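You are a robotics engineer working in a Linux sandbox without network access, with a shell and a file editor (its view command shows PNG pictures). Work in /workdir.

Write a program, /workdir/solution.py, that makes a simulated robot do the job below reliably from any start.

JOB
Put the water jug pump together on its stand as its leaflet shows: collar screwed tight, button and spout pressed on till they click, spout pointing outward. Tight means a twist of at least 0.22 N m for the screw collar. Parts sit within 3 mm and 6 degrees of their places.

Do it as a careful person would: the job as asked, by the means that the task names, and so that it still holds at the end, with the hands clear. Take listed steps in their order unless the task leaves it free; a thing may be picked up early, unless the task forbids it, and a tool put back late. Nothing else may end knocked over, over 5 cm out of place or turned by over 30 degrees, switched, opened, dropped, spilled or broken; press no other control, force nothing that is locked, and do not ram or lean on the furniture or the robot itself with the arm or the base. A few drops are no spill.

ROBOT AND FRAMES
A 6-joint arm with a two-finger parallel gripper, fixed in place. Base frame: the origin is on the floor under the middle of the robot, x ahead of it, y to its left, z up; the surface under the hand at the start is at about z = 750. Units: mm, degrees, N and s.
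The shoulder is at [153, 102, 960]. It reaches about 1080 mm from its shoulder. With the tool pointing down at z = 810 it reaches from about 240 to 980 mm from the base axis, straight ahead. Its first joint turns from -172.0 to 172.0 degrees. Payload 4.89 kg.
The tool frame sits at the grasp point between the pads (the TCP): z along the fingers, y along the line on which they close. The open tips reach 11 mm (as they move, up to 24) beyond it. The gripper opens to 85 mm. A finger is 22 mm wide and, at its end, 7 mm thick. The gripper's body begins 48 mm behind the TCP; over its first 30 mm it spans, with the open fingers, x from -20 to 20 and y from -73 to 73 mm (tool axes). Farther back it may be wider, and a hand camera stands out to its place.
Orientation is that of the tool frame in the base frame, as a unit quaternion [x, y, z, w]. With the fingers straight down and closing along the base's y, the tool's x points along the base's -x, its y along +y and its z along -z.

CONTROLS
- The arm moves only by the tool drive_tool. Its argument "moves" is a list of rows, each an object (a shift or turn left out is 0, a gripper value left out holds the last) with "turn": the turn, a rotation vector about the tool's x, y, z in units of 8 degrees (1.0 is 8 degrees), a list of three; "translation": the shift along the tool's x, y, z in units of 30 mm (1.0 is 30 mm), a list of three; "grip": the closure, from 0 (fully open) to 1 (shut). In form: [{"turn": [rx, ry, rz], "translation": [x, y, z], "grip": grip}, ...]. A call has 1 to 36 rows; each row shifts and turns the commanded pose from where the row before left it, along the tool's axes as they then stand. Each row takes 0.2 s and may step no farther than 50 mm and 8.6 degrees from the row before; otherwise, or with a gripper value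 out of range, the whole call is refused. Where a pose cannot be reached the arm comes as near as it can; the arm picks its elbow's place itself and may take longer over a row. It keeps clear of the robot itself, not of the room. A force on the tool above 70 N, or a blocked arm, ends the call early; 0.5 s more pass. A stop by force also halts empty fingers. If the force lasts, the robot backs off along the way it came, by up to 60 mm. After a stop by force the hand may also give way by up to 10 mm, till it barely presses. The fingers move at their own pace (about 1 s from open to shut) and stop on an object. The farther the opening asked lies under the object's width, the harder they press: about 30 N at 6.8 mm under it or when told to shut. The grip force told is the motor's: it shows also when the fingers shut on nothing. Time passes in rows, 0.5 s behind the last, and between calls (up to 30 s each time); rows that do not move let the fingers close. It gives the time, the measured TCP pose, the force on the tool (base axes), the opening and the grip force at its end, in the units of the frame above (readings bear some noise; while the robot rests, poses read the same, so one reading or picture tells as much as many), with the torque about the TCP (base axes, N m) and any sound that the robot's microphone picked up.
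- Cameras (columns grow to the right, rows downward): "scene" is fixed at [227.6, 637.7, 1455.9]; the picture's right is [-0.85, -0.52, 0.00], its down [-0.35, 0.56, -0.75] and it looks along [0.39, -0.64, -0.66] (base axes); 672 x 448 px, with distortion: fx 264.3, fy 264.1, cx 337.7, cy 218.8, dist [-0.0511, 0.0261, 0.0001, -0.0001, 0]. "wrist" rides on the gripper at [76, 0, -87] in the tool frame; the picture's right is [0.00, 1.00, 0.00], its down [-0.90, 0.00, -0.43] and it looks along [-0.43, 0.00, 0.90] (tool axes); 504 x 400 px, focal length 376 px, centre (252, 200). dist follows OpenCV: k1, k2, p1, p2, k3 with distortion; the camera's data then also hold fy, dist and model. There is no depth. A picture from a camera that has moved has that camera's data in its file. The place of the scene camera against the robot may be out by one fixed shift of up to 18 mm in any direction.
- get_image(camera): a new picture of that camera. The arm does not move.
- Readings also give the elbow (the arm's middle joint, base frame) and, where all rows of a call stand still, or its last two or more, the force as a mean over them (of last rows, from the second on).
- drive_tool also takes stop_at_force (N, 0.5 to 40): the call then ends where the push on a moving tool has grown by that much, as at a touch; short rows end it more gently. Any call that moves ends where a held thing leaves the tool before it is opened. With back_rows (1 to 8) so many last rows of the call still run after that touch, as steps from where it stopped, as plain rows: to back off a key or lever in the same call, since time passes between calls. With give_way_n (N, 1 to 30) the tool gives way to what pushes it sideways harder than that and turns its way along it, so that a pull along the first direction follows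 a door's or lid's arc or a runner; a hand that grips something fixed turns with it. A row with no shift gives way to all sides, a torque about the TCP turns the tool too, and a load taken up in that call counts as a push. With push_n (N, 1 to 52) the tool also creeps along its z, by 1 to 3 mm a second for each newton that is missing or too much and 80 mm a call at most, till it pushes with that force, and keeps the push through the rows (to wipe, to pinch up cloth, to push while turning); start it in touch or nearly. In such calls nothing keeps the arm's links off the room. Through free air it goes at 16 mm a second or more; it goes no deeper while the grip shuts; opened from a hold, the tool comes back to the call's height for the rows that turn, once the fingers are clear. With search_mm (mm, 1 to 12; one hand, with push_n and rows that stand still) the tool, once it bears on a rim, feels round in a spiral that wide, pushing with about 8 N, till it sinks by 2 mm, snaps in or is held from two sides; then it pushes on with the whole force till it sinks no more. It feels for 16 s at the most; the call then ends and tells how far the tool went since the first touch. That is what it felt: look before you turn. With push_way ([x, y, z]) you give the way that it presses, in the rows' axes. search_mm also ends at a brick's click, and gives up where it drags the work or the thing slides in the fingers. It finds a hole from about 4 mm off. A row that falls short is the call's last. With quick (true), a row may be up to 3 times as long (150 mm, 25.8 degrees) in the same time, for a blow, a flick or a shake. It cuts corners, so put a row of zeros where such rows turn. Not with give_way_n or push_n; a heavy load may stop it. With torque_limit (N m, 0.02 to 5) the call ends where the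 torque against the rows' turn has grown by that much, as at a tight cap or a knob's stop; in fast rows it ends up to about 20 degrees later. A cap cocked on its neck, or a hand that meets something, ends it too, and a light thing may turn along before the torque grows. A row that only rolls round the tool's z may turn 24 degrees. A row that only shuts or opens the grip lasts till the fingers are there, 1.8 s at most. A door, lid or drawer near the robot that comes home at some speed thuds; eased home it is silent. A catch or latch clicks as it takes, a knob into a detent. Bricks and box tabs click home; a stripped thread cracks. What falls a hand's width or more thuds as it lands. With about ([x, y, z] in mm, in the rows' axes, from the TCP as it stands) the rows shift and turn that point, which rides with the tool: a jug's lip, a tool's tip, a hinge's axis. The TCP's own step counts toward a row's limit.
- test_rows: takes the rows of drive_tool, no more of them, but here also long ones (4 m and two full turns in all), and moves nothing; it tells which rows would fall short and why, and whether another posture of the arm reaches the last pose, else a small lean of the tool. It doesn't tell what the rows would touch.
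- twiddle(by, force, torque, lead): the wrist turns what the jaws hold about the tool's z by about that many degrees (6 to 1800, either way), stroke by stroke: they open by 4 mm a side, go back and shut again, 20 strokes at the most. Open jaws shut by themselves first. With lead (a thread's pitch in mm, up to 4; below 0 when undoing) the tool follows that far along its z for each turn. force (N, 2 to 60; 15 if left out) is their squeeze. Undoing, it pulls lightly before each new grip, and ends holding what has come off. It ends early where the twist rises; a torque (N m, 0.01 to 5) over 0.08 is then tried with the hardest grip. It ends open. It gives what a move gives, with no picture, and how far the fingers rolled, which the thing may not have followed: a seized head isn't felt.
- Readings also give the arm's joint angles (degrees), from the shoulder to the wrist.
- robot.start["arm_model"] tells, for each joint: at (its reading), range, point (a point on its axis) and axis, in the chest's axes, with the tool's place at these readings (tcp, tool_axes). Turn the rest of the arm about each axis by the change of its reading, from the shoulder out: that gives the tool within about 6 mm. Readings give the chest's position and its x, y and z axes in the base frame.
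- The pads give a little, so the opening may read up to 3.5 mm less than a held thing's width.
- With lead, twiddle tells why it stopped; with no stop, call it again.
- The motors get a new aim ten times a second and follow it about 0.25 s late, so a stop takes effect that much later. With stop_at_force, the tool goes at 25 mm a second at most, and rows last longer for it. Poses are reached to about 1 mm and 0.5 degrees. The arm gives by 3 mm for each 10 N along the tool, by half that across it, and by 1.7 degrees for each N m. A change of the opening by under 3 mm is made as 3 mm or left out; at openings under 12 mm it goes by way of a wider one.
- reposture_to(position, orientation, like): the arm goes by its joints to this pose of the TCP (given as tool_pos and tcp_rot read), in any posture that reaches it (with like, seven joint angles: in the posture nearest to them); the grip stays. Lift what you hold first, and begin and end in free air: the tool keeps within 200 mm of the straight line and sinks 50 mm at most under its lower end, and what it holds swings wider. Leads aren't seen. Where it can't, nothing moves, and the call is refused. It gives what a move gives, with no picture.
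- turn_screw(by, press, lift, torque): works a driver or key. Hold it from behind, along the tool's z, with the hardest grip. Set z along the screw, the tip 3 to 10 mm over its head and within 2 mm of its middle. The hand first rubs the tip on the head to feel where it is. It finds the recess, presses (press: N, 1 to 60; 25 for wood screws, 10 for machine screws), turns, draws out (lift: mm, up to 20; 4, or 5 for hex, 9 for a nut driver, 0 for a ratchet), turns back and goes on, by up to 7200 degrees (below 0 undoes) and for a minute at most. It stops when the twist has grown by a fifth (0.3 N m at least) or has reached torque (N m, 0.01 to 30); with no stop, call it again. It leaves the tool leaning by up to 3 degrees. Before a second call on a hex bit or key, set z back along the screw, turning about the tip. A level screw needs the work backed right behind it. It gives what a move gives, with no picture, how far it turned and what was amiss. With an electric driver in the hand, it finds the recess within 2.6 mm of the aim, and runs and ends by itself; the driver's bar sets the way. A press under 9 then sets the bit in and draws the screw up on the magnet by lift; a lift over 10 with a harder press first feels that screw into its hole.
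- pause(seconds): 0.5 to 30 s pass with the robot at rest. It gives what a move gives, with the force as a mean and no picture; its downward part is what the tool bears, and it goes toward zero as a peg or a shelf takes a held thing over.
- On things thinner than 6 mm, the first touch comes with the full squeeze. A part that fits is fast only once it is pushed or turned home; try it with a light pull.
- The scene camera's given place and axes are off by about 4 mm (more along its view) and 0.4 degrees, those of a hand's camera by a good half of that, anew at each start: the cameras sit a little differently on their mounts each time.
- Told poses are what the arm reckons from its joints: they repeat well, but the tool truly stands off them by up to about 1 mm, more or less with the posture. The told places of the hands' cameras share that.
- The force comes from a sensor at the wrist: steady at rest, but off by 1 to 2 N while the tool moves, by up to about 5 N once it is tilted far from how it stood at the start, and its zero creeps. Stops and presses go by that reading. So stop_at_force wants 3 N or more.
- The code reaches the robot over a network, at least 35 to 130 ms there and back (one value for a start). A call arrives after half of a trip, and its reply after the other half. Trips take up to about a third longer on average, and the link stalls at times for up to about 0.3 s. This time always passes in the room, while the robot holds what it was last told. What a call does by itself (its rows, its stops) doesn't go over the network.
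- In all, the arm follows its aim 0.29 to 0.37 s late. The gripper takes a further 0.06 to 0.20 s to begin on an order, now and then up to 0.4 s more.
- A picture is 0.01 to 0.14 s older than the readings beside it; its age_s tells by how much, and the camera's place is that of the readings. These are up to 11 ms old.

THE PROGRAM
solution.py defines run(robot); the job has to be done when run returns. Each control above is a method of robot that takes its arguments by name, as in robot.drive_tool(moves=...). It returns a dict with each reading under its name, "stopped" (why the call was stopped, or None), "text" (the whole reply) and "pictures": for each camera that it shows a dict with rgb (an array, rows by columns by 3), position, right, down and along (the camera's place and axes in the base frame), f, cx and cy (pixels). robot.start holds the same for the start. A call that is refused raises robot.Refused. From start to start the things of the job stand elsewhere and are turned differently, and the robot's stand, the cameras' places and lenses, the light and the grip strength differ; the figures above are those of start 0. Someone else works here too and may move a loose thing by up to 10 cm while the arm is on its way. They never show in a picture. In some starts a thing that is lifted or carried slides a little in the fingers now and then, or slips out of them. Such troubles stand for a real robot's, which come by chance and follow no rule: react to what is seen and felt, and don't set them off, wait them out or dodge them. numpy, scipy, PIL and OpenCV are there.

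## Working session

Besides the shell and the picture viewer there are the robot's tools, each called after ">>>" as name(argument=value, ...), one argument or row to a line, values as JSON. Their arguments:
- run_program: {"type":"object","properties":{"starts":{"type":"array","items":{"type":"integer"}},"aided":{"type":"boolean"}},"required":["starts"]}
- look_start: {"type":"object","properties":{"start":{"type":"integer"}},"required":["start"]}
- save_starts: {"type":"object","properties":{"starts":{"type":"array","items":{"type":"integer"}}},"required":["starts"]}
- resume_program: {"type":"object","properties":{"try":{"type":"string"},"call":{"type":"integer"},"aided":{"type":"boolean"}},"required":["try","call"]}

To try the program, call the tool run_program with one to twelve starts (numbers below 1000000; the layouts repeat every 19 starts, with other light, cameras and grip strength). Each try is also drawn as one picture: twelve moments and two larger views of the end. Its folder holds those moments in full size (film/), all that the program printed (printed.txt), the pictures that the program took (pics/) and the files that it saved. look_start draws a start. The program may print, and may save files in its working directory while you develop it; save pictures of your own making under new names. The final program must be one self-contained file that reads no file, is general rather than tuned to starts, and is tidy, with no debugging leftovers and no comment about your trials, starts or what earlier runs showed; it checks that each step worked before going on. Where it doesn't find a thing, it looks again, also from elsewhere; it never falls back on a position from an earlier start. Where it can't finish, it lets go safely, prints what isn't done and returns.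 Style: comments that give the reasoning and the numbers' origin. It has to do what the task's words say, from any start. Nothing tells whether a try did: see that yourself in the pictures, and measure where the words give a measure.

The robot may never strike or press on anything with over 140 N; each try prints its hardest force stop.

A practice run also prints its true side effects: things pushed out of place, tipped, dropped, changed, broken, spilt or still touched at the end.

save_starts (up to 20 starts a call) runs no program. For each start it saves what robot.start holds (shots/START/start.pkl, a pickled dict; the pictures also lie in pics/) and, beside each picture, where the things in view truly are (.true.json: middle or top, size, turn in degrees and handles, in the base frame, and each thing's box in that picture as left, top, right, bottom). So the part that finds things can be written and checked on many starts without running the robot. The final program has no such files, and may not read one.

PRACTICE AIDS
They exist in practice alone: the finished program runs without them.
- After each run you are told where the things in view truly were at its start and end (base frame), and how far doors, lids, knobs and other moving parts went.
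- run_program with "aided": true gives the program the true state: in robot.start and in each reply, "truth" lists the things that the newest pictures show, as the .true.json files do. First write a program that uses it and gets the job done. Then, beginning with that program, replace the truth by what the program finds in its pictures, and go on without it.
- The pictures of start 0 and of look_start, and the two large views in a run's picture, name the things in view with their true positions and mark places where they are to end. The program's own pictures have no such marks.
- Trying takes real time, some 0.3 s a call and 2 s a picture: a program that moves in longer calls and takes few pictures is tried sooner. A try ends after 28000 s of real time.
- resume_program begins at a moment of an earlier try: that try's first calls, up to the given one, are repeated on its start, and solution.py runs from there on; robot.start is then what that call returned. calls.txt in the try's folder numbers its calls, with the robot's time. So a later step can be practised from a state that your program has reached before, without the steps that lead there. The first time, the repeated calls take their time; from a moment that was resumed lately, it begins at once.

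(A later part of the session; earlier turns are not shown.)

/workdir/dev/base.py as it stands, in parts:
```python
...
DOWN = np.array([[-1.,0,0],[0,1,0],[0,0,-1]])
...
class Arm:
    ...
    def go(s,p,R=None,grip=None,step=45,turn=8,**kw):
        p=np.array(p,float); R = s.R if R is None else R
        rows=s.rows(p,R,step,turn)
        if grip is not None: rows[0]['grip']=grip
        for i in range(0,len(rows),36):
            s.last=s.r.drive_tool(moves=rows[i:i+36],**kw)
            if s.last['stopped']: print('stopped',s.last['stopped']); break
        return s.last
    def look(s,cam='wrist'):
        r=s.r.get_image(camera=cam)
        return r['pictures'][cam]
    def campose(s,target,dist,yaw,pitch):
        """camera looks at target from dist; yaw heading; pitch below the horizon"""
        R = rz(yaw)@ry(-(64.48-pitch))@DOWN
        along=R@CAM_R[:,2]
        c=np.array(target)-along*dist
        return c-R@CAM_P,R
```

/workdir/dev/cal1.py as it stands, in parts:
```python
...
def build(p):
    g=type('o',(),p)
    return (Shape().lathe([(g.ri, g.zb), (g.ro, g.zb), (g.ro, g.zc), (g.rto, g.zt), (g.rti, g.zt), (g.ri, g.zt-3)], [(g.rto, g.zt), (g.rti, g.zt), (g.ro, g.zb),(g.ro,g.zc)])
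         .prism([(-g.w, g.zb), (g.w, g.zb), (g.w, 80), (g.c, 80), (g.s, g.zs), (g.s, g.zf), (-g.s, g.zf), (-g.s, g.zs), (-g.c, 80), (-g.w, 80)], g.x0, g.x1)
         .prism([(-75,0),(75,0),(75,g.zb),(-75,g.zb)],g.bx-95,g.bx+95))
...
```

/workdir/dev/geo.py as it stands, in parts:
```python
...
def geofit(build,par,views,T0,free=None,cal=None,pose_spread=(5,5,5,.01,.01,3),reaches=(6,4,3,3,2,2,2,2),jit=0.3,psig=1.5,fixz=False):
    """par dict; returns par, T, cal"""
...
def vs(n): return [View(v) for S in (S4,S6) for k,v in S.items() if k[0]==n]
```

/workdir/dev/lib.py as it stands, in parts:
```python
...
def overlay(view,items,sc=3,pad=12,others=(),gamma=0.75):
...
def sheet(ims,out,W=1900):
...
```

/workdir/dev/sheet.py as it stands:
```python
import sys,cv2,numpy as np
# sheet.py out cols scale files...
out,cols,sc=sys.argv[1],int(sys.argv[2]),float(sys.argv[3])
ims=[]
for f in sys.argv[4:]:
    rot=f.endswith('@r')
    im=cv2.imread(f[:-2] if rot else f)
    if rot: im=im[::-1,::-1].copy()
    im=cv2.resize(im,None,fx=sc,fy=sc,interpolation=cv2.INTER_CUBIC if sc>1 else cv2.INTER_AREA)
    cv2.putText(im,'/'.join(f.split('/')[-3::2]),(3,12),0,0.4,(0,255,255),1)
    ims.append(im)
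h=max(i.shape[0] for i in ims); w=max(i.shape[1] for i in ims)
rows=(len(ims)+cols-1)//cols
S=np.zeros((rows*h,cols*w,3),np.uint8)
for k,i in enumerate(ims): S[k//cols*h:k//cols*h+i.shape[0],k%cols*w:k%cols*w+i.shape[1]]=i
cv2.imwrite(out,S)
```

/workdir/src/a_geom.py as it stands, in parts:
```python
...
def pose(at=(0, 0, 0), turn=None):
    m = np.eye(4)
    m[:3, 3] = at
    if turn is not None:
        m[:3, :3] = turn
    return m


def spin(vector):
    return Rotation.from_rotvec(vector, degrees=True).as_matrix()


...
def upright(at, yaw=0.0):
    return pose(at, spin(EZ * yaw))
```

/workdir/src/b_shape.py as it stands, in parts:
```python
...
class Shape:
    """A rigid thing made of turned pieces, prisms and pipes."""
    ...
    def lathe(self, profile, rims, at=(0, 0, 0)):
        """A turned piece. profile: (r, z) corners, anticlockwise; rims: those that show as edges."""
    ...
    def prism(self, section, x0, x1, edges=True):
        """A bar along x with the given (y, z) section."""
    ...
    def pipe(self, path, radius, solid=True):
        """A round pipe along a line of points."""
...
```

View /workdir/pics/a.png

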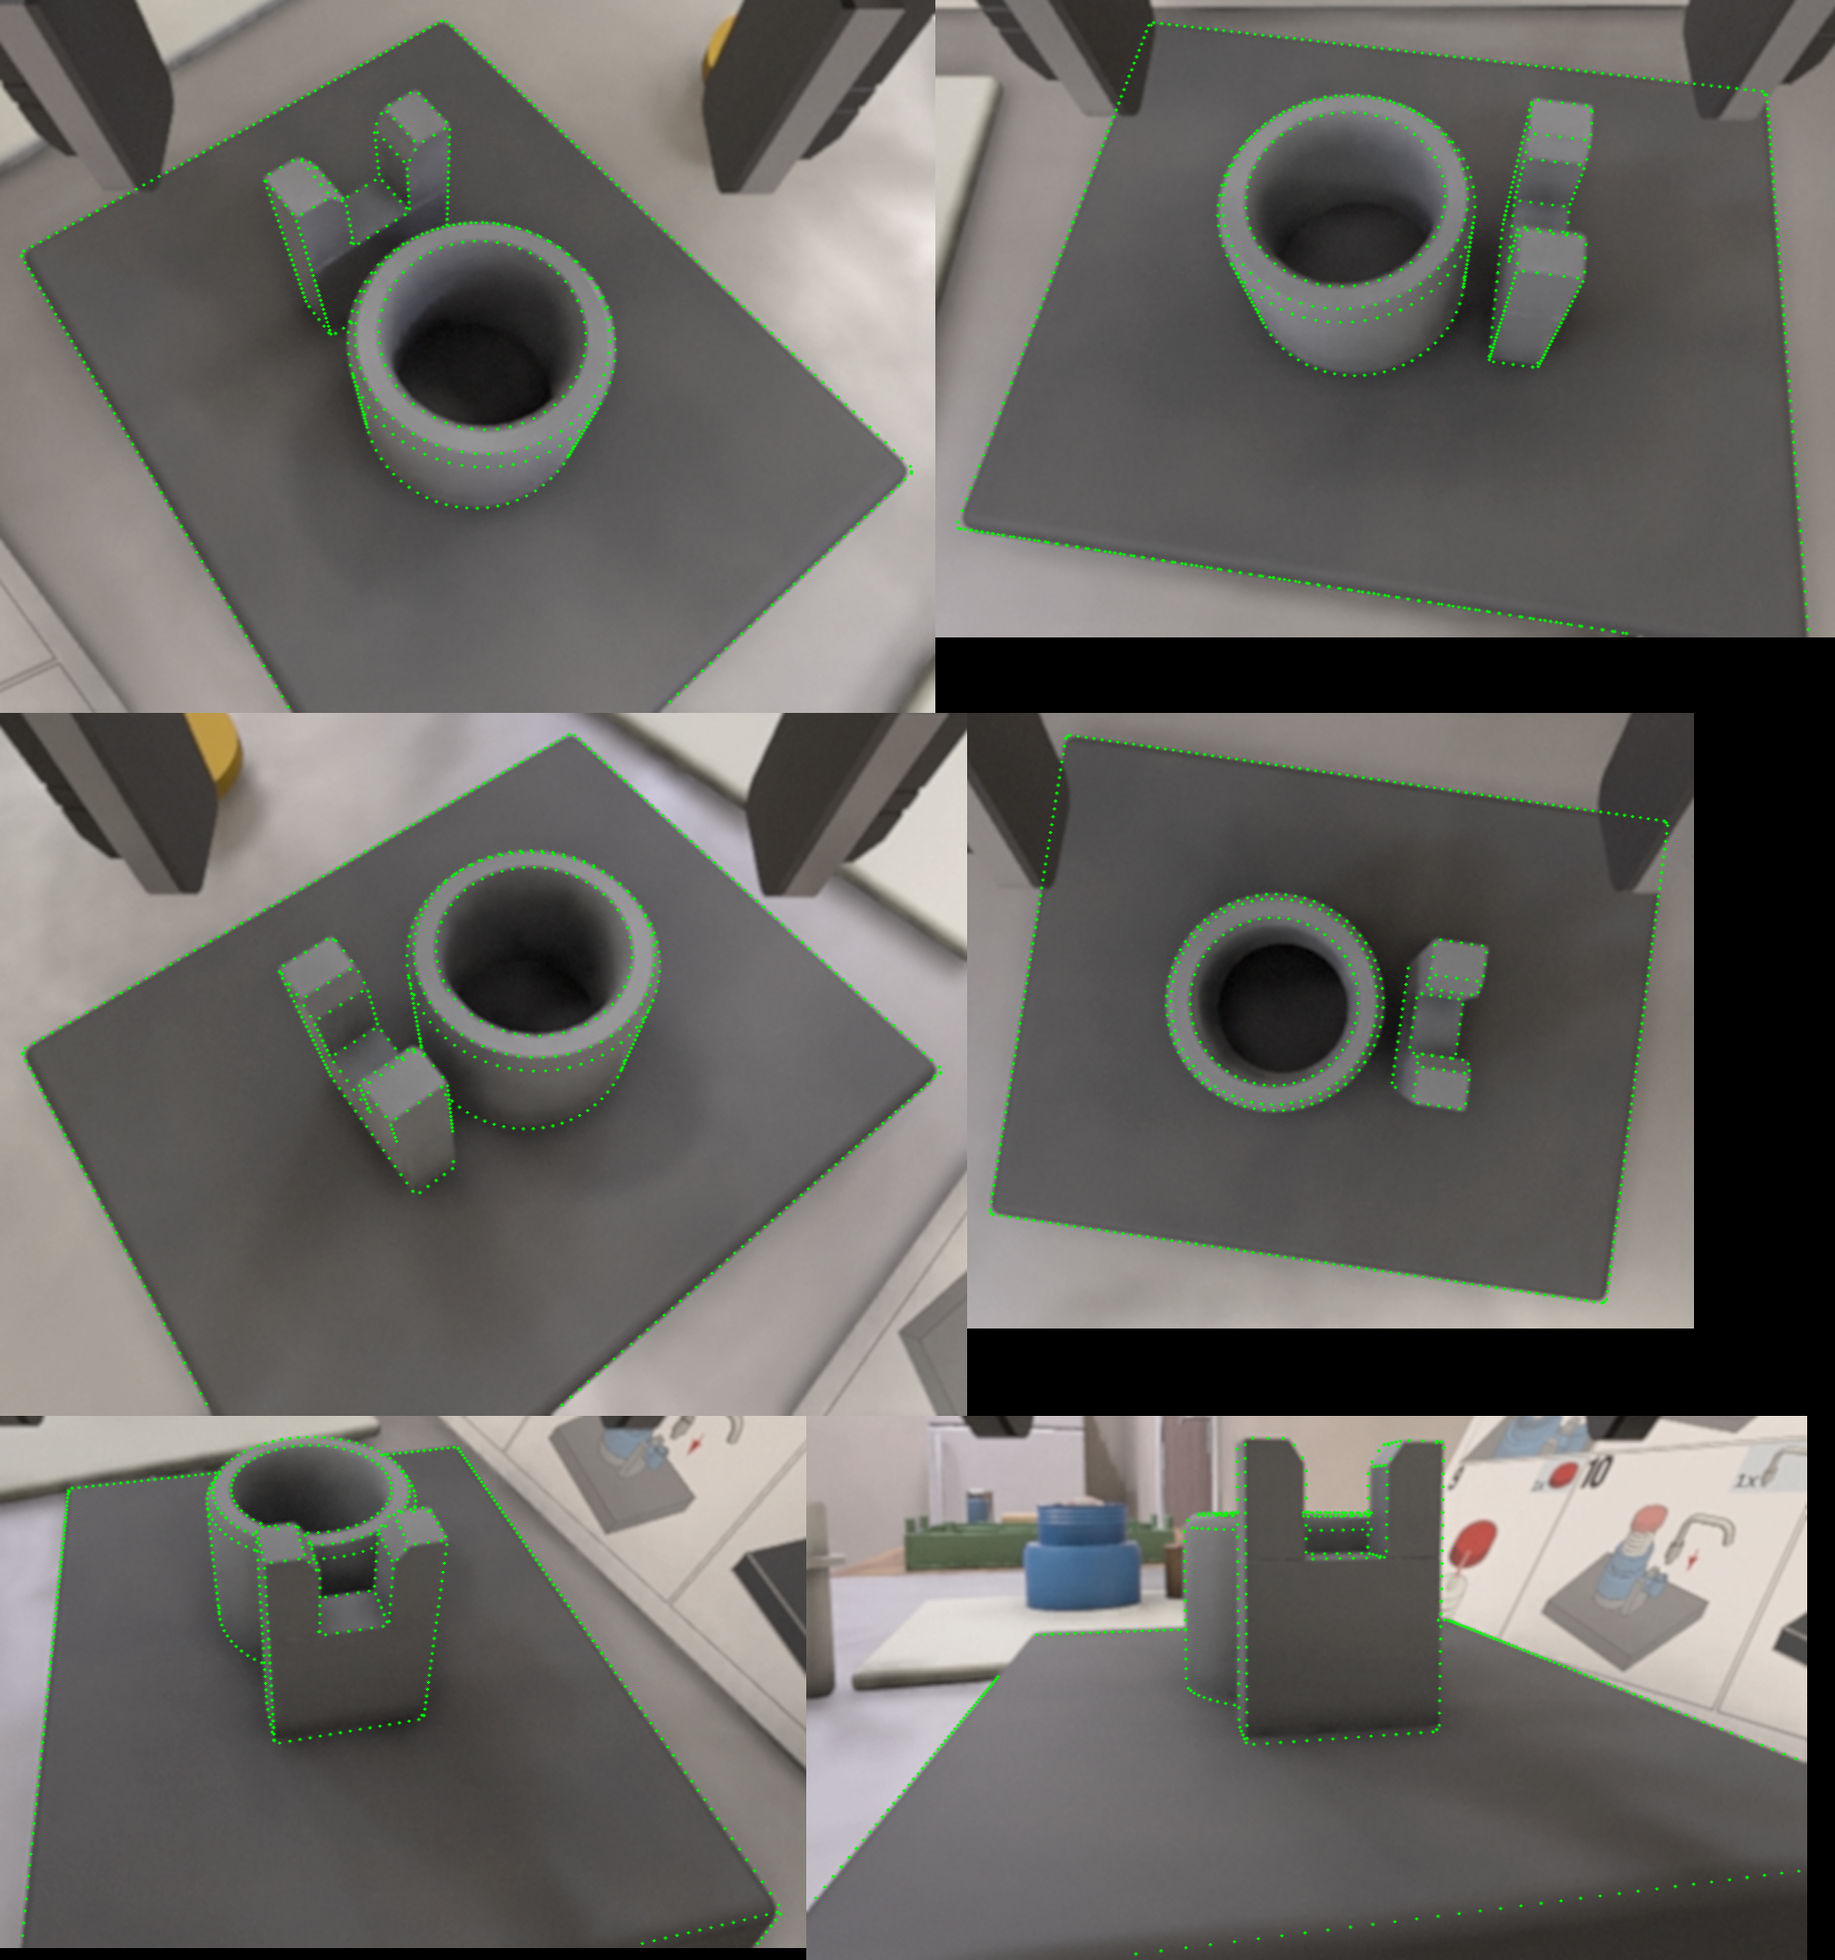

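```bash
cd /workdir; cat > dev/cal2.py <<'E'
exec(open('/workdir/dev/geo.py').read())
c=[0.79,1.1,0.88,-0.23,-0.08,-0.26]
def G(p): return type('o',(),p)
ims=[]
def do(n,build,par,T0,show,skip=(),**k):
    print('==',n); V=[v for i,v in enumerate(vs(n)) if i not in skip]
    par,T,_,J=geofit(build,par,V,T0,cal=c,**k)
    ims.extend(overlay(V[i],[(build(par),T)],sc=3) for i in show)
def bung(p):
    g=G(p); return Shape().lathe([(g.ri, 0), (g.rb, 0), (g.rp, g.zd), (g.ro, g.zd), (g.ro, 16), (g.ri, 16)],[(g.ro, 16), (g.ri, 16), (g.ro, g.zd), (g.rb, 0), (g.ri, 0)])
do('neck bung',bung,dict(ri=8.7,rb=17.5,rp=19.5,zd=8,ro=26.5),upright((527,85,750.8)),(1,5))
def body(p):
    g=G(p); return (Shape().lathe([(28.5, 0), (g.ro, 0), (g.ro, g.zc), (g.rs, g.zs), (g.rn, g.zs), (g.rn, 45),(g.rt,46),(g.rt,57), (g.ri, 57), (g.ri, g.zf), (g.rh, g.zf), (g.rh2, g.zh), (g.rh2, 26), (28.5, 26)],
                      [(g.rt, 57), (g.ri, 57), (g.ro, 0), (g.rs, g.zs), (g.rh, g.zf), (g.rh2, g.zh), (g.ri, g.zf), (g.rn, g.zs)])
        .lathe([(0, g.s0), (g.so, g.s0), (g.so, g.s1), (g.si, g.s1), (g.si, 20), (0, 20)], [(g.so, g.s1), (g.si, g.s1), (g.so, g.s0)], at=(g.sx, 0, 0))
        .prism(bar(g.aw, g.a0, g.a1), 32, 56))
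do('pump body',body,dict(ro=32,zc=30,rs=30,zs=34,rn=24.5,rt=25,ri=22,zf=34,rh=8,rh2=6.5,zh=31,s0=16,s1=40,so=9.5,si=6.5,sx=65,aw=6.5,a0=16,a1=26),upright((650,383,758.8),101)@pose((-21,0,0)),(0,2,6))
def riser(p):
    g=G(p); return Shape().lathe([(0, 0), (g.rb, 0), (g.r, 3), (g.r, g.f0), (g.rf, g.f0), (g.rf, g.f1), (g.r2, g.f1), (g.r2, 66), (5, 68), (0, 68)],[(g.rh, 68), (g.rf, g.f1), (g.rf, g.f0), (g.rb, 0)])
do('riser tube',riser,dict(rb=4.5,r=6,r2=6,f0=44,f1=47,rf=11,rh=4),upright((555,217,750.8)),(1,2,5))
def ring(p):
    g=G(p); return Shape().lathe([(g.ri, 0), (g.ro, 0), (g.ro, 14), (g.ri, 14)], [(g.ro, 14), (g.ri, 14), (g.ro, 0), (g.ri, 0)])
do('valve ring',ring,dict(ri=6.5,ro=11),upright((497,236,750.8)),(1,5))
def collar(p):
    g=G(p); return Shape().lathe([(25.5, 0), (g.ro, 0), (g.ro, 20), (g.ri, 20), (g.ri, g.zl), (25.5, g.zl)], [(g.ro, 20), (g.ri, 20), (g.ro, 0), (g.rs, 0),(g.ri,g.zl)])
do('screw collar',collar,dict(ri=21.3,ro=29,zl=17,rs=25.5),pose((651,-294,764.8),spin(EX*9))@pose((0,0,-10)),(0,2,5),pose_spread=(5,5,5,8,8,1))
def button(p):
    g=G(p); return Shape().lathe([(0, 0), (g.r, 0), (g.r, g.z), (g.r-1.5, g.z+1.5), (12, 18.3), (0, 19)], [(g.r, 0), (g.r2, g.z2)])
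do('press button',button,dict(r=24.5,z=15,r2=24.2,z2=15.5),upright((891,-312,750.8)),(1,5))
sheet(ims,'pics/a.png',2100)
E
time python3 dev/cal2.py
```

```text
== neck bung
share 0.87 cal [ 0.79  1.1   0.88 -0.23 -0.08 -0.26]  jit rms [0.21 0.17 0.12]
ri=8.82(0.06) rb=18.28(0.16) rp=19.59(1.48) zd=7.84(0.08) ro=26.90(0.04)
pose [526.64  84.86 750.4 ] -0.0005518700535025177 0.00261496038774157
== pump body
share 0.71 cal [ 0.79  1.1   0.88 -0.23 -0.08 -0.26]  jit rms [0.24 0.17 0.15]
ro=32.26(0.06) zc=29.36(0.73) rs=30.29(0.05) zs=34.93(0.06) rn=24.74(0.07) rt=25.22(0.04) ri=22.81(0.04) zf=33.41(0.21) rh=6.65(0.25) rh2=6.38(0.14) zh=30.51(0.57) s0=17.72(0.12) s1=40.77(0.07) so=9.44(0.04) si=6.59(0.16) sx=64.82(0.08) aw=6.68(0.08) a0=18.54(0.13) a1=25.64(0.11)
pose [653.85 362.67 758.58] 101.06881765525819 0.0008125535126416891
== riser tube
share 0.7 cal [ 0.79  1.1   0.88 -0.23 -0.08 -0.26]  jit rms [0.14 0.14 0.1 ]
rb=5.27(0.15) r=6.02(0.05) r2=6.05(0.07) f0=45.62(0.15) f1=48.59(0.13) rf=11.17(0.06) rh=3.53(0.09)
pose [554.51 216.84 750.98] -3.674832967182784e-05 4.1025098316145374e-05
== valve ring
share 0.91 cal [ 0.79  1.1   0.88 -0.23 -0.08 -0.26]  jit rms [0.16 0.11 0.07]
ri=6.35(0.07) ro=11.04(0.04)
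pose [496.73 236.53 750.45] 3.327524117553137e-06 0.00015405941756201023
== screw collar
share 0.73 cal [ 0.79  1.1   0.88 -0.23 -0.08 -0.26]  jit rms [0.14 0.13 0.16]
ri=21.07(0.04) ro=28.82(0.05) zl=20.01(0.12) rs=26.27(1.19)
pose [ 650.83 -292.7   754.81] -0.05276545218488001 8.769340616741374
== press button
share 0.88 cal [ 0.79  1.1   0.88 -0.23 -0.08 -0.26]  jit rms [0.21 0.13 0.08]
r=24.66(0.06) z=14.59(0.30) r2=24.57(0.06) z2=14.65(0.12)
pose [ 891.06 -312.08  750.04] -7.979061237122244e-05 0.0008949264416227751
real	0m4.924s
user	0m6.992s
sys	0m0.080s
```

View /workdir/pics/a.png

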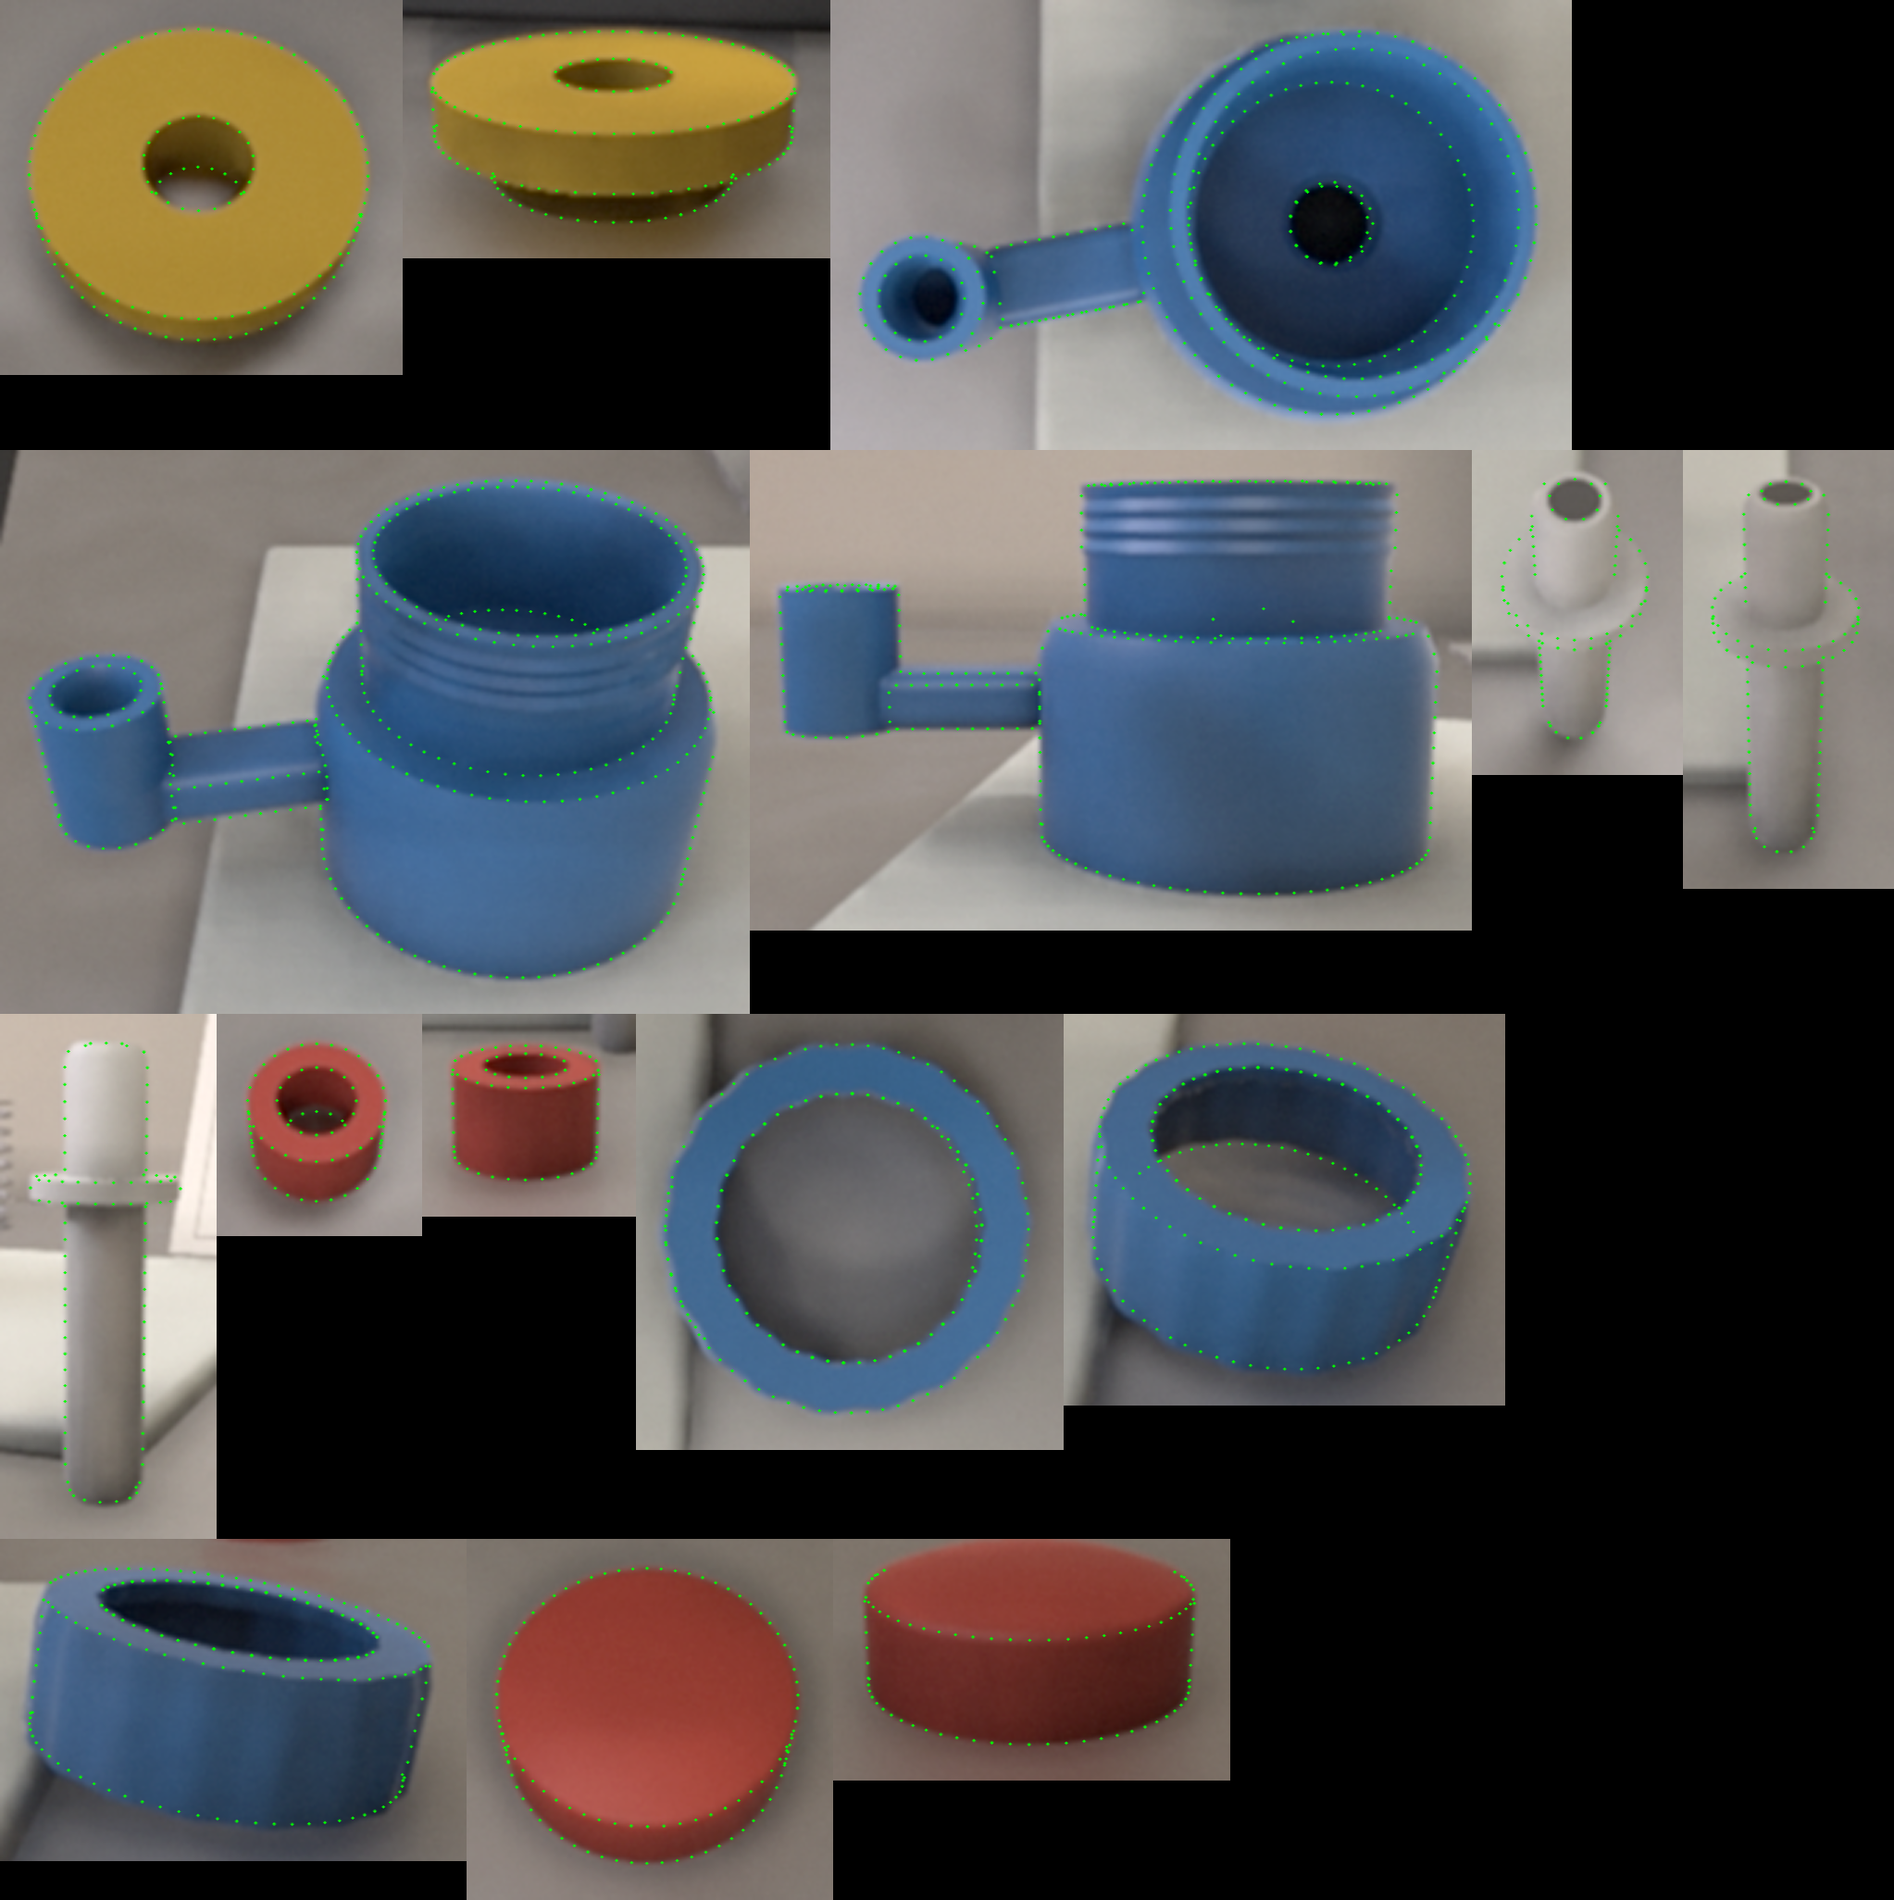

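```bash
cd /workdir; cat > dev/cal3.py <<'E'
exec(open('/workdir/dev/geo.py').read())
c=[0.79,1.1,0.88,-0.23,-0.08,-0.26]
def G(p): return type('o',(),p)
ims=[]
def do(n,build,par,T0,show,skip=(),**k):
    print('==',n); V=[v for i,v in enumerate(vs(n)) if i not in skip]
    par,T,_,J=geofit(build,par,V,T0,cal=c,**k)
    ims.extend(overlay(V[i],[(build(par),T)],sc=3) for i in show)
def bell(p):
    g=G(p); zs=[g.z0+g.dz*i for i in range(5)]
    return Shape().lathe([(16, 0), (g.rf, 0), (g.rf, g.zf), (g.rv, g.zf)] + [q for z in zs for q in ((g.rr, z),(g.rv, z+g.dz/2))][:-1]
                        + [(g.rt, g.zt), (g.rs, g.zt), (g.rs, 64), (0, 64), (0, 48), (16, 48)],
                        [(g.rf, 0), (g.rf, g.zf), (g.rt, g.zt), (g.rs2, 64)] + [(g.rr, z) for z in zs])
do('pump bellows',bell,dict(rf=24.5,zf=3,rv=17.5,rr=20,z0=9,dz=9.3,rt=19,zt=52,rs=4.7,rs2=4.2),upright((483,-38,750.5)),(0,1,2,3,4))
def spout(p):
    g=G(p)
    a=np.radians(np.linspace(180,90,6)); b=np.radians(np.linspace(90,g.ae*5,6))
    path=[(0,0,33)]+[(g.r1+g.r1*np.cos(t),0,g.h-g.r1+g.r1*np.sin(t)) for t in a]+[(g.x2+g.r2*np.cos(t),0,g.h-g.r2+g.r2*np.sin(t)) for t in b]
    e=np.array(path[-1])+g.le*np.array([np.sin(b[-1]),0,-np.cos(b[-1])])
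    path.append(e); spout.path=np.array(path)
    return Shape().lathe([(0,15),(g.rs,15),(g.rs,g.zs-1),(g.rs-1,g.zs),(0,g.zs)],[(g.rs,15),(g.rs2,g.zs)]).pipe(path,g.r)
do('pump spout',spout,dict(r1=14,h=78,x2=55,r2=16,ae=2,le=13,rs=9,rs2=8.5,zs=37,r=5.3),pose((713.7,-174,763.3),spin(EZ*-93)@spin(EY*-2)),(0,2,3,5),pose_spread=(5,5,.5,2,2,3),psig=3,reaches=(10,8,6,4,3,3,2,2,2,2))
print(spout.path)
sheet(ims,'pics/a.png',2000)
E
time python3 dev/cal3.py
```

```text
== pump bellows
share 0.48 cal [ 0.79  1.1   0.88 -0.23 -0.08 -0.26]  jit rms [0.26 0.15 0.27]
rf=24.81(0.16) zf=4.84(0.18) rv=17.91(0.67) rr=20.55(0.06) z0=7.44(0.16) dz=10.65(0.09) rt=18.88(0.11) zt=53.77(0.13) rs=4.98(0.10) rs2=3.64(0.10)
pose [482.85 -37.57 750.62] 0.002922923186619684 0.000571321837244051
== pump spout
share 0.52 cal [ 0.79  1.1   0.88 -0.23 -0.08 -0.26]  jit rms [0.14 0.1  0.05]
r1=13.99(0.87) h=81.84(0.22) x2=56.01(0.55) r2=11.54(0.86) ae=3.36(0.28) le=13.00(3.00) rs=9.20(0.07) rs2=9.15(0.10) zs=34.95(0.20) r=5.25(0.03)
pose [ 713.79 -171.87  763.27] -92.40918408278888 2.0203393997916934
[[ 0.    0.   33.  ]
 [ 0.    0.   67.85]
 [ 0.68  0.   72.17]
 [ 2.67  0.   76.07]
 [ 5.77  0.   79.17]
 [ 9.67  0.   81.16]
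 [13.99  0.   81.84]
 [56.01  0.   81.84]
 [58.93  0.   81.47]
 [61.65  0.   80.37]
 [64.01  0.   78.61]
 [65.86  0.   76.32]
 [67.06  0.   73.64]
 [70.82  0.   61.19]]
real	0m2.995s
user	0m5.017s
sys	0m0.048s
```

View /workdir/pics/a.png

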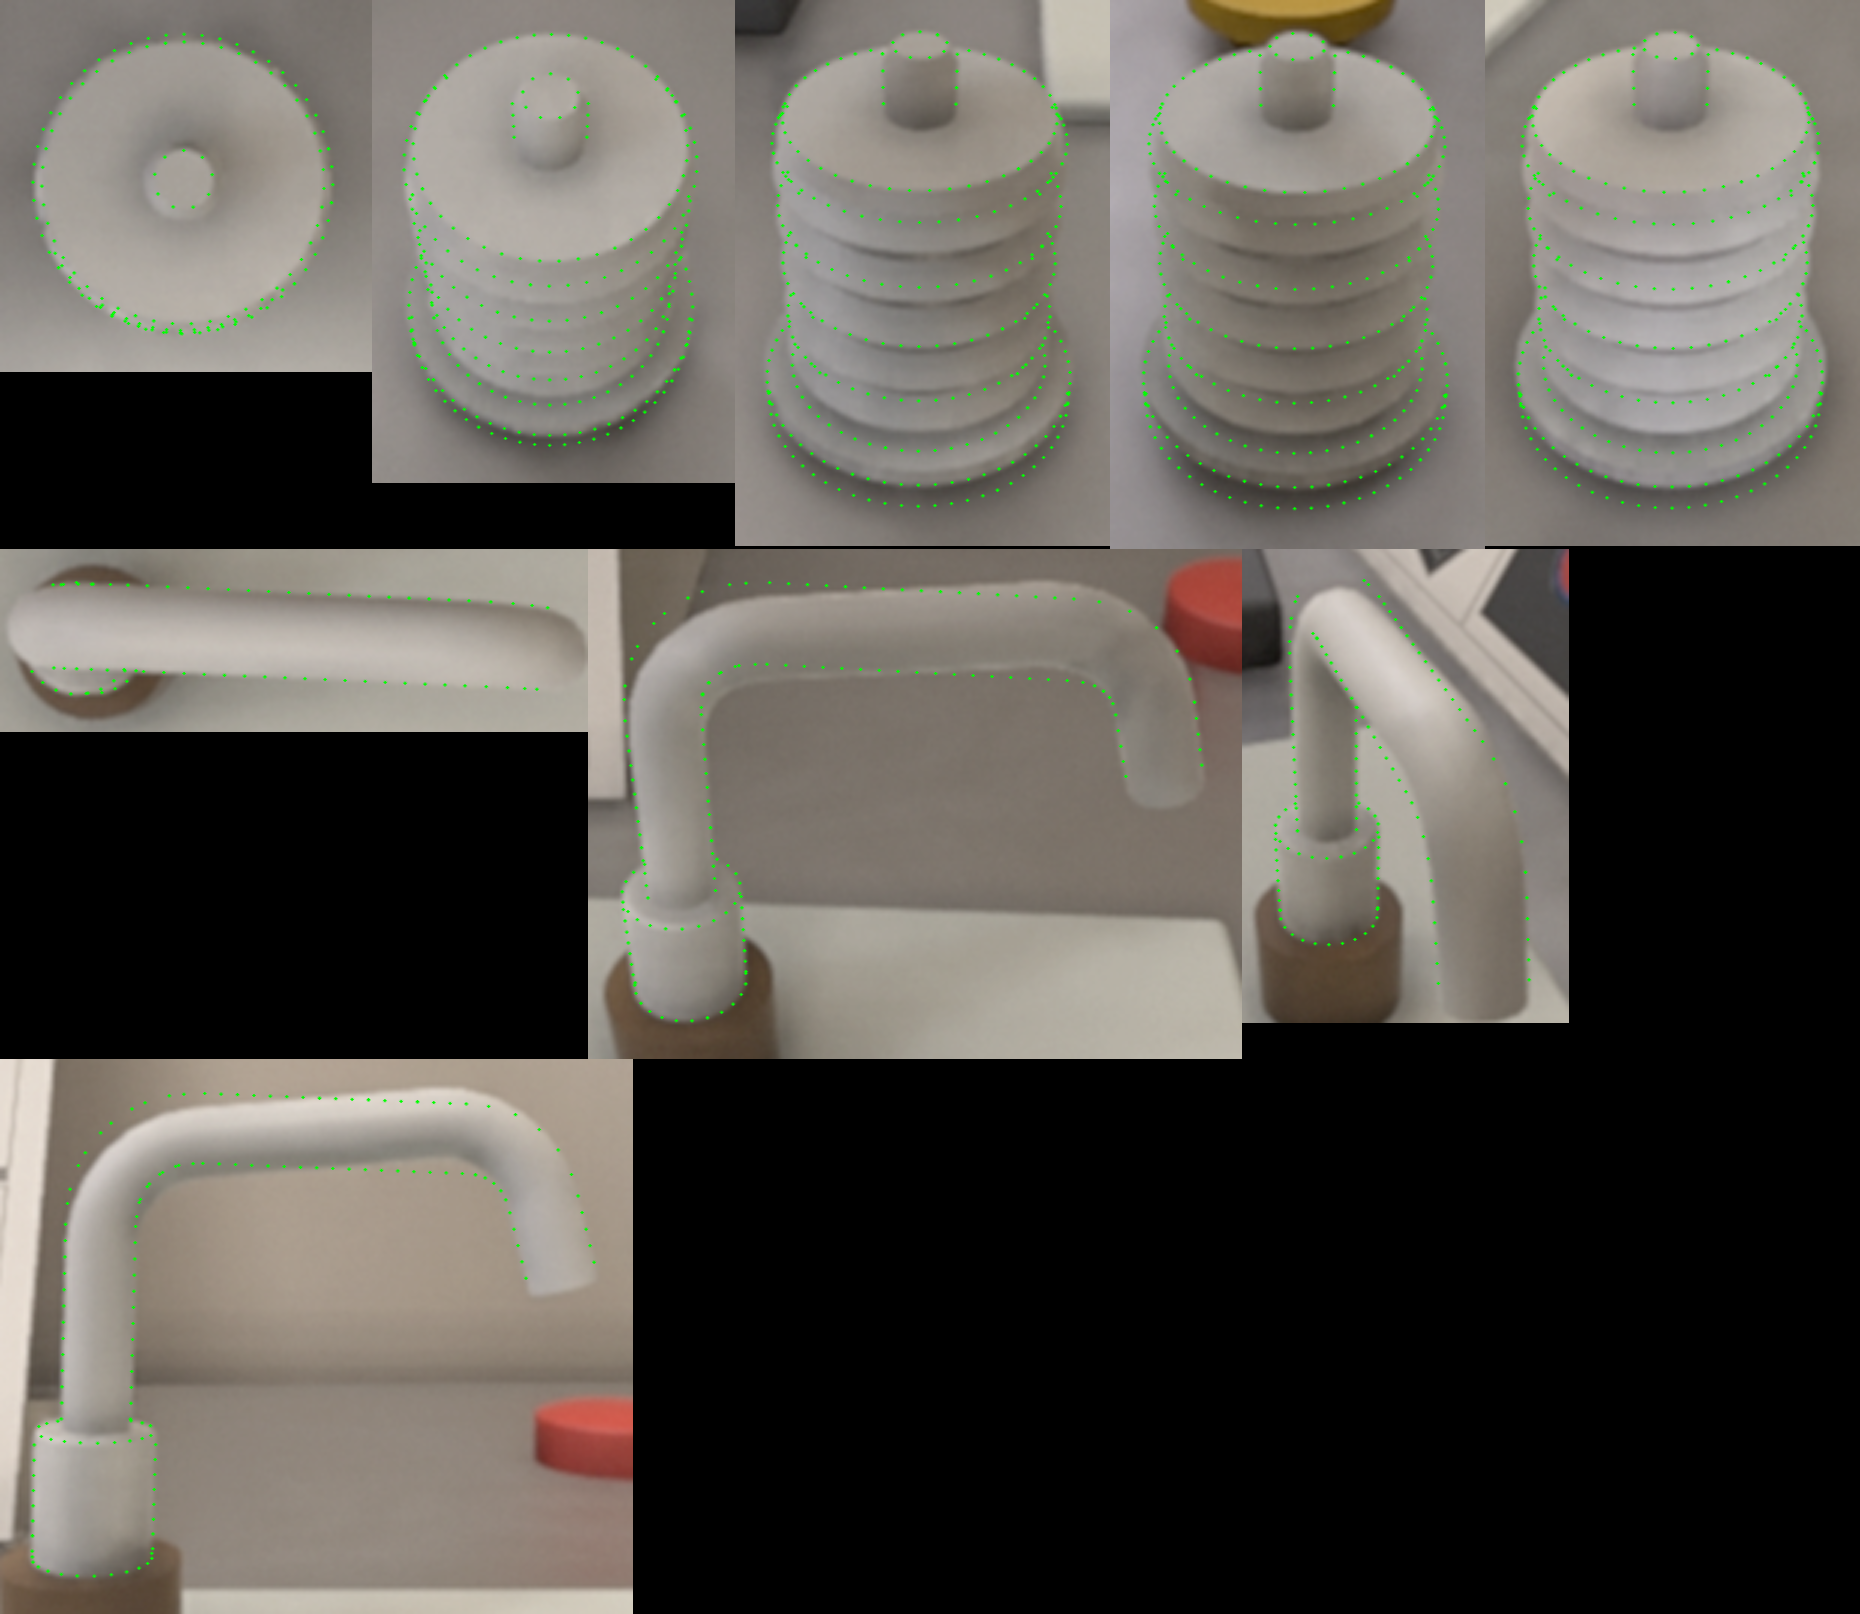

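```bash
cd /workdir; cat > dev/p1.py <<'E'
def run(robot):
    a=Arm(robot)
    T={t['name']:t for t in robot.start['truth']}
    S={}
    n='pump bellows'
    c=np.array(T[n]['centre'],float)
    a.go([a.p[0],a.p[1],1000],DOWN)
    a.go([c[0]-120,c[1],980],DOWN)
    for k,(d,yaw,pitch) in enumerate([(200,0,70),(190,0,50),(190,45,45),(190,70,35),(190,-45,45)]):
        p,R=a.campose(c,d,yaw,pitch)
        a.go(a.p+[0,0,60]); a.go(p+[0,0,60],R)
        a.go(p,R,stop_at_force=5); print(p,a.p,a.last['joint angles'])
        S[n,k]=a.look()
        cv2.imwrite('v_%s_%d.png'%(n.replace(' ','_'),k),S[n,k]['rgb'][:,:,::-1])
    pickle.dump(S,open('views.pkl','wb'))
E
cat dev/base.py dev/p1.py > solution.py
```

```text
(no output)
```

>>> run_program(
  starts=[9,18],
  aided=true,
)

```text
start 9: the program ran to its end; ended at 37 s after 22 calls; force stops 0; side effects: none; picture: runs/007_start9/film.png
truly, at the start (base frame, mm): pump stand middle [778.0, -16.0, 790.0], turned -99.0 degrees; neck bung middle [939.0, 424.0, 758.0], turned 114.0 degrees; pump body middle [580.0, 246.0, 778.0], turned -114.0 degrees; riser tube middle [644.0, -6.0, 784.0], turned 39.0 degrees; valve ring middle [872.0, 244.0, 762.0], turned 78.0 degrees; pump spring middle [569.0, 96.0, 782.0], turned -178.0 degrees; pump bellows middle [909.0, -255.0, 772.0], turned -92.0 degrees; screw collar middle [527.0, -184.0, 760.0], turned 169.0 degrees; press button middle [701.0, -272.0, 767.0], turned 10.0 degrees; pump spout middle [810.0, -298.0, 808.0], turned -91.0 degrees
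truly, at the end (base frame, mm): pump stand middle [778.0, -16.0, 790.0], turned -99.0 degrees; neck bung middle [939.0, 424.0, 758.0], turned 114.0 degrees; pump body middle [580.0, 246.0, 778.0], turned -114.0 degrees; riser tube middle [644.0, -6.0, 784.0], turned 39.0 degrees; valve ring middle [872.0, 244.0, 762.0], turned 78.0 degrees; pump spring middle [569.0, 96.0, 782.0], turned -178.0 degrees; pump bellows middle [909.0, -255.0, 772.0], turned -92.0 degrees; screw collar middle [527.0, -184.0, 760.0], turned 169.0 degrees; press button middle [701.0, -272.0, 767.0], turned 10.0 degrees; pump spout middle [810.0, -298.0, 808.0], turned -91.0 degrees; spout board middle [756.0, -263.0, 764.0], turned -91.0 degrees; pump leaflet middle [1022.0, -43.0, 883.0], turned -87.0 degrees
[ 907.88117987 -255.          866.04373366] [ 907.6 -254.6  866.2] [-24.9, 73.1, 0.0, 12.2, 80.4, 92.1, -24.5]
[ 882.21158744 -255.          852.32840395] [ 881.9 -254.5  852. ] [-28.2, 52.0, 0.0, 61.7, 126.6, 82.9, -27.5]
[ 885.17930052 -278.82069948  849.68796613] [ 885.  -278.9  849.5] [-32.8, 56.8, 0.0, 51.4, 112.5, 71.2, -77.4]
[ 893.03923999 -298.85182772  842.6579286 ] [ 893.2 -299.4  843.2] [-36.0, 68.3, 0.0, 28.7, 88.1, 61.9, -108.2]
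[ 885.17930052 -231.17930052  849.68796613] [ 885.6 -231.2  849. ] [-22.6, 51.4, 0.0, 65.8, 135.6, 97.3, 21.1]

start 18: the program ran to its end; ended at 35 s after 22 calls; force stops 0; side effects: none; picture: runs/007_start18/film.png
truly, at the start (base frame, mm): pump stand middle [606.0, 75.0, 790.0], turned -92.0 degrees; neck bung middle [741.0, 451.0, 758.0], turned 156.0 degrees; pump body middle [669.0, 328.0, 786.0], turned -5.0 degrees; riser tube middle [366.0, 259.0, 784.0], turned 101.0 degrees; valve ring middle [525.0, 223.0, 761.0], turned 98.0 degrees; pump spring middle [729.0, 147.0, 782.0], turned 75.0 degrees; pump bellows middle [757.0, -66.0, 782.0], turned 107.0 degrees; screw collar middle [607.0, -211.0, 768.0], turned -65.0 degrees; press button middle [467.0, -330.0, 759.0], turned 38.0 degrees; pump spout middle [670.0, -199.0, 808.0], turned -90.0 degrees; pump parts board middle [629.0, 309.0, 770.0], turned -87.0 degrees
truly, at the end (base frame, mm): pump stand middle [606.0, 75.0, 790.0], turned -92.0 degrees; neck bung middle [741.0, 451.0, 758.0], turned 156.0 degrees; pump body middle [669.0, 328.0, 786.0], turned -5.0 degrees; riser tube middle [366.0, 259.0, 784.0], turned 101.0 degrees; valve ring middle [525.0, 223.0, 761.0], turned 98.0 degrees; pump spring middle [729.0, 147.0, 782.0], turned 75.0 degrees; pump bellows middle [757.0, -66.0, 782.0], turned 107.0 degrees; screw collar middle [607.0, -211.0, 768.0], turned -65.0 degrees; press button middle [467.0, -330.0, 759.0], turned 38.0 degrees; pump spout middle [670.0, -199.0, 808.0], turned -90.0 degrees; pump leaflet middle [867.0, 73.0, 883.0], turned -89.0 degrees; spout board middle [615.0, -165.0, 764.0], turned -90.0 degrees; pump parts board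 middle [629.0, 309.0, 770.0], turned -87.0 degrees
[755.88117987 -66.         876.04373366] [755.1 -66.  875.8] [-15.9, 37.3, 0.0, 78.7, 110.5, 91.6, -15.8]
[730.21158744 -66.         862.32840395] [730.5 -66.  861.8] [-18.9, 29.2, 0.0, 102.1, 145.0, 85.2, -18.3]
[733.17930052 -89.82069948 859.68796613] [733.1 -89.4 859.4] [-25.4, 30.7, 0.0, 98.7, 136.2, 72.2, -69.6]
[ 741.03923999 -109.85182772  852.6579286 ] [ 741.6 -110.4  851.9] [-30.4, 36.0, 0.0, 90.0, 119.7, 61.3, -102.4]
[733.17930052 -42.17930052 859.68796613] [733.4 -42.8 859. ] [-11.1, 30.9, 0.0, 101.7, 148.9, 100.9, 32.4]
```

```bash
cd /workdir; python3 dev/sheet.py pics/a.png 4 1 $(for s in 9 18; do for k in 0 1 2 4; do echo runs/007_start$s/v_pump_bellows_$k.png@r; done; done); python3 - <<'E'
import cv2,numpy as np
a=cv2.imread('/workdir/pics/a.png')
b=np.hstack([cv2.resize(cv2.imread(f'/workdir/runs/007_start9/v_pump_bellows_{k}.png')[::-1,::-1][116:284,168:336],None,fx=4,fy=4,interpolation=cv2.INTER_CUBIC) for k in (0,3,4)])
cv2.imwrite('/workdir/pics/a.png',np.vstack([a,b]))
E
```

```text
(no output)
```

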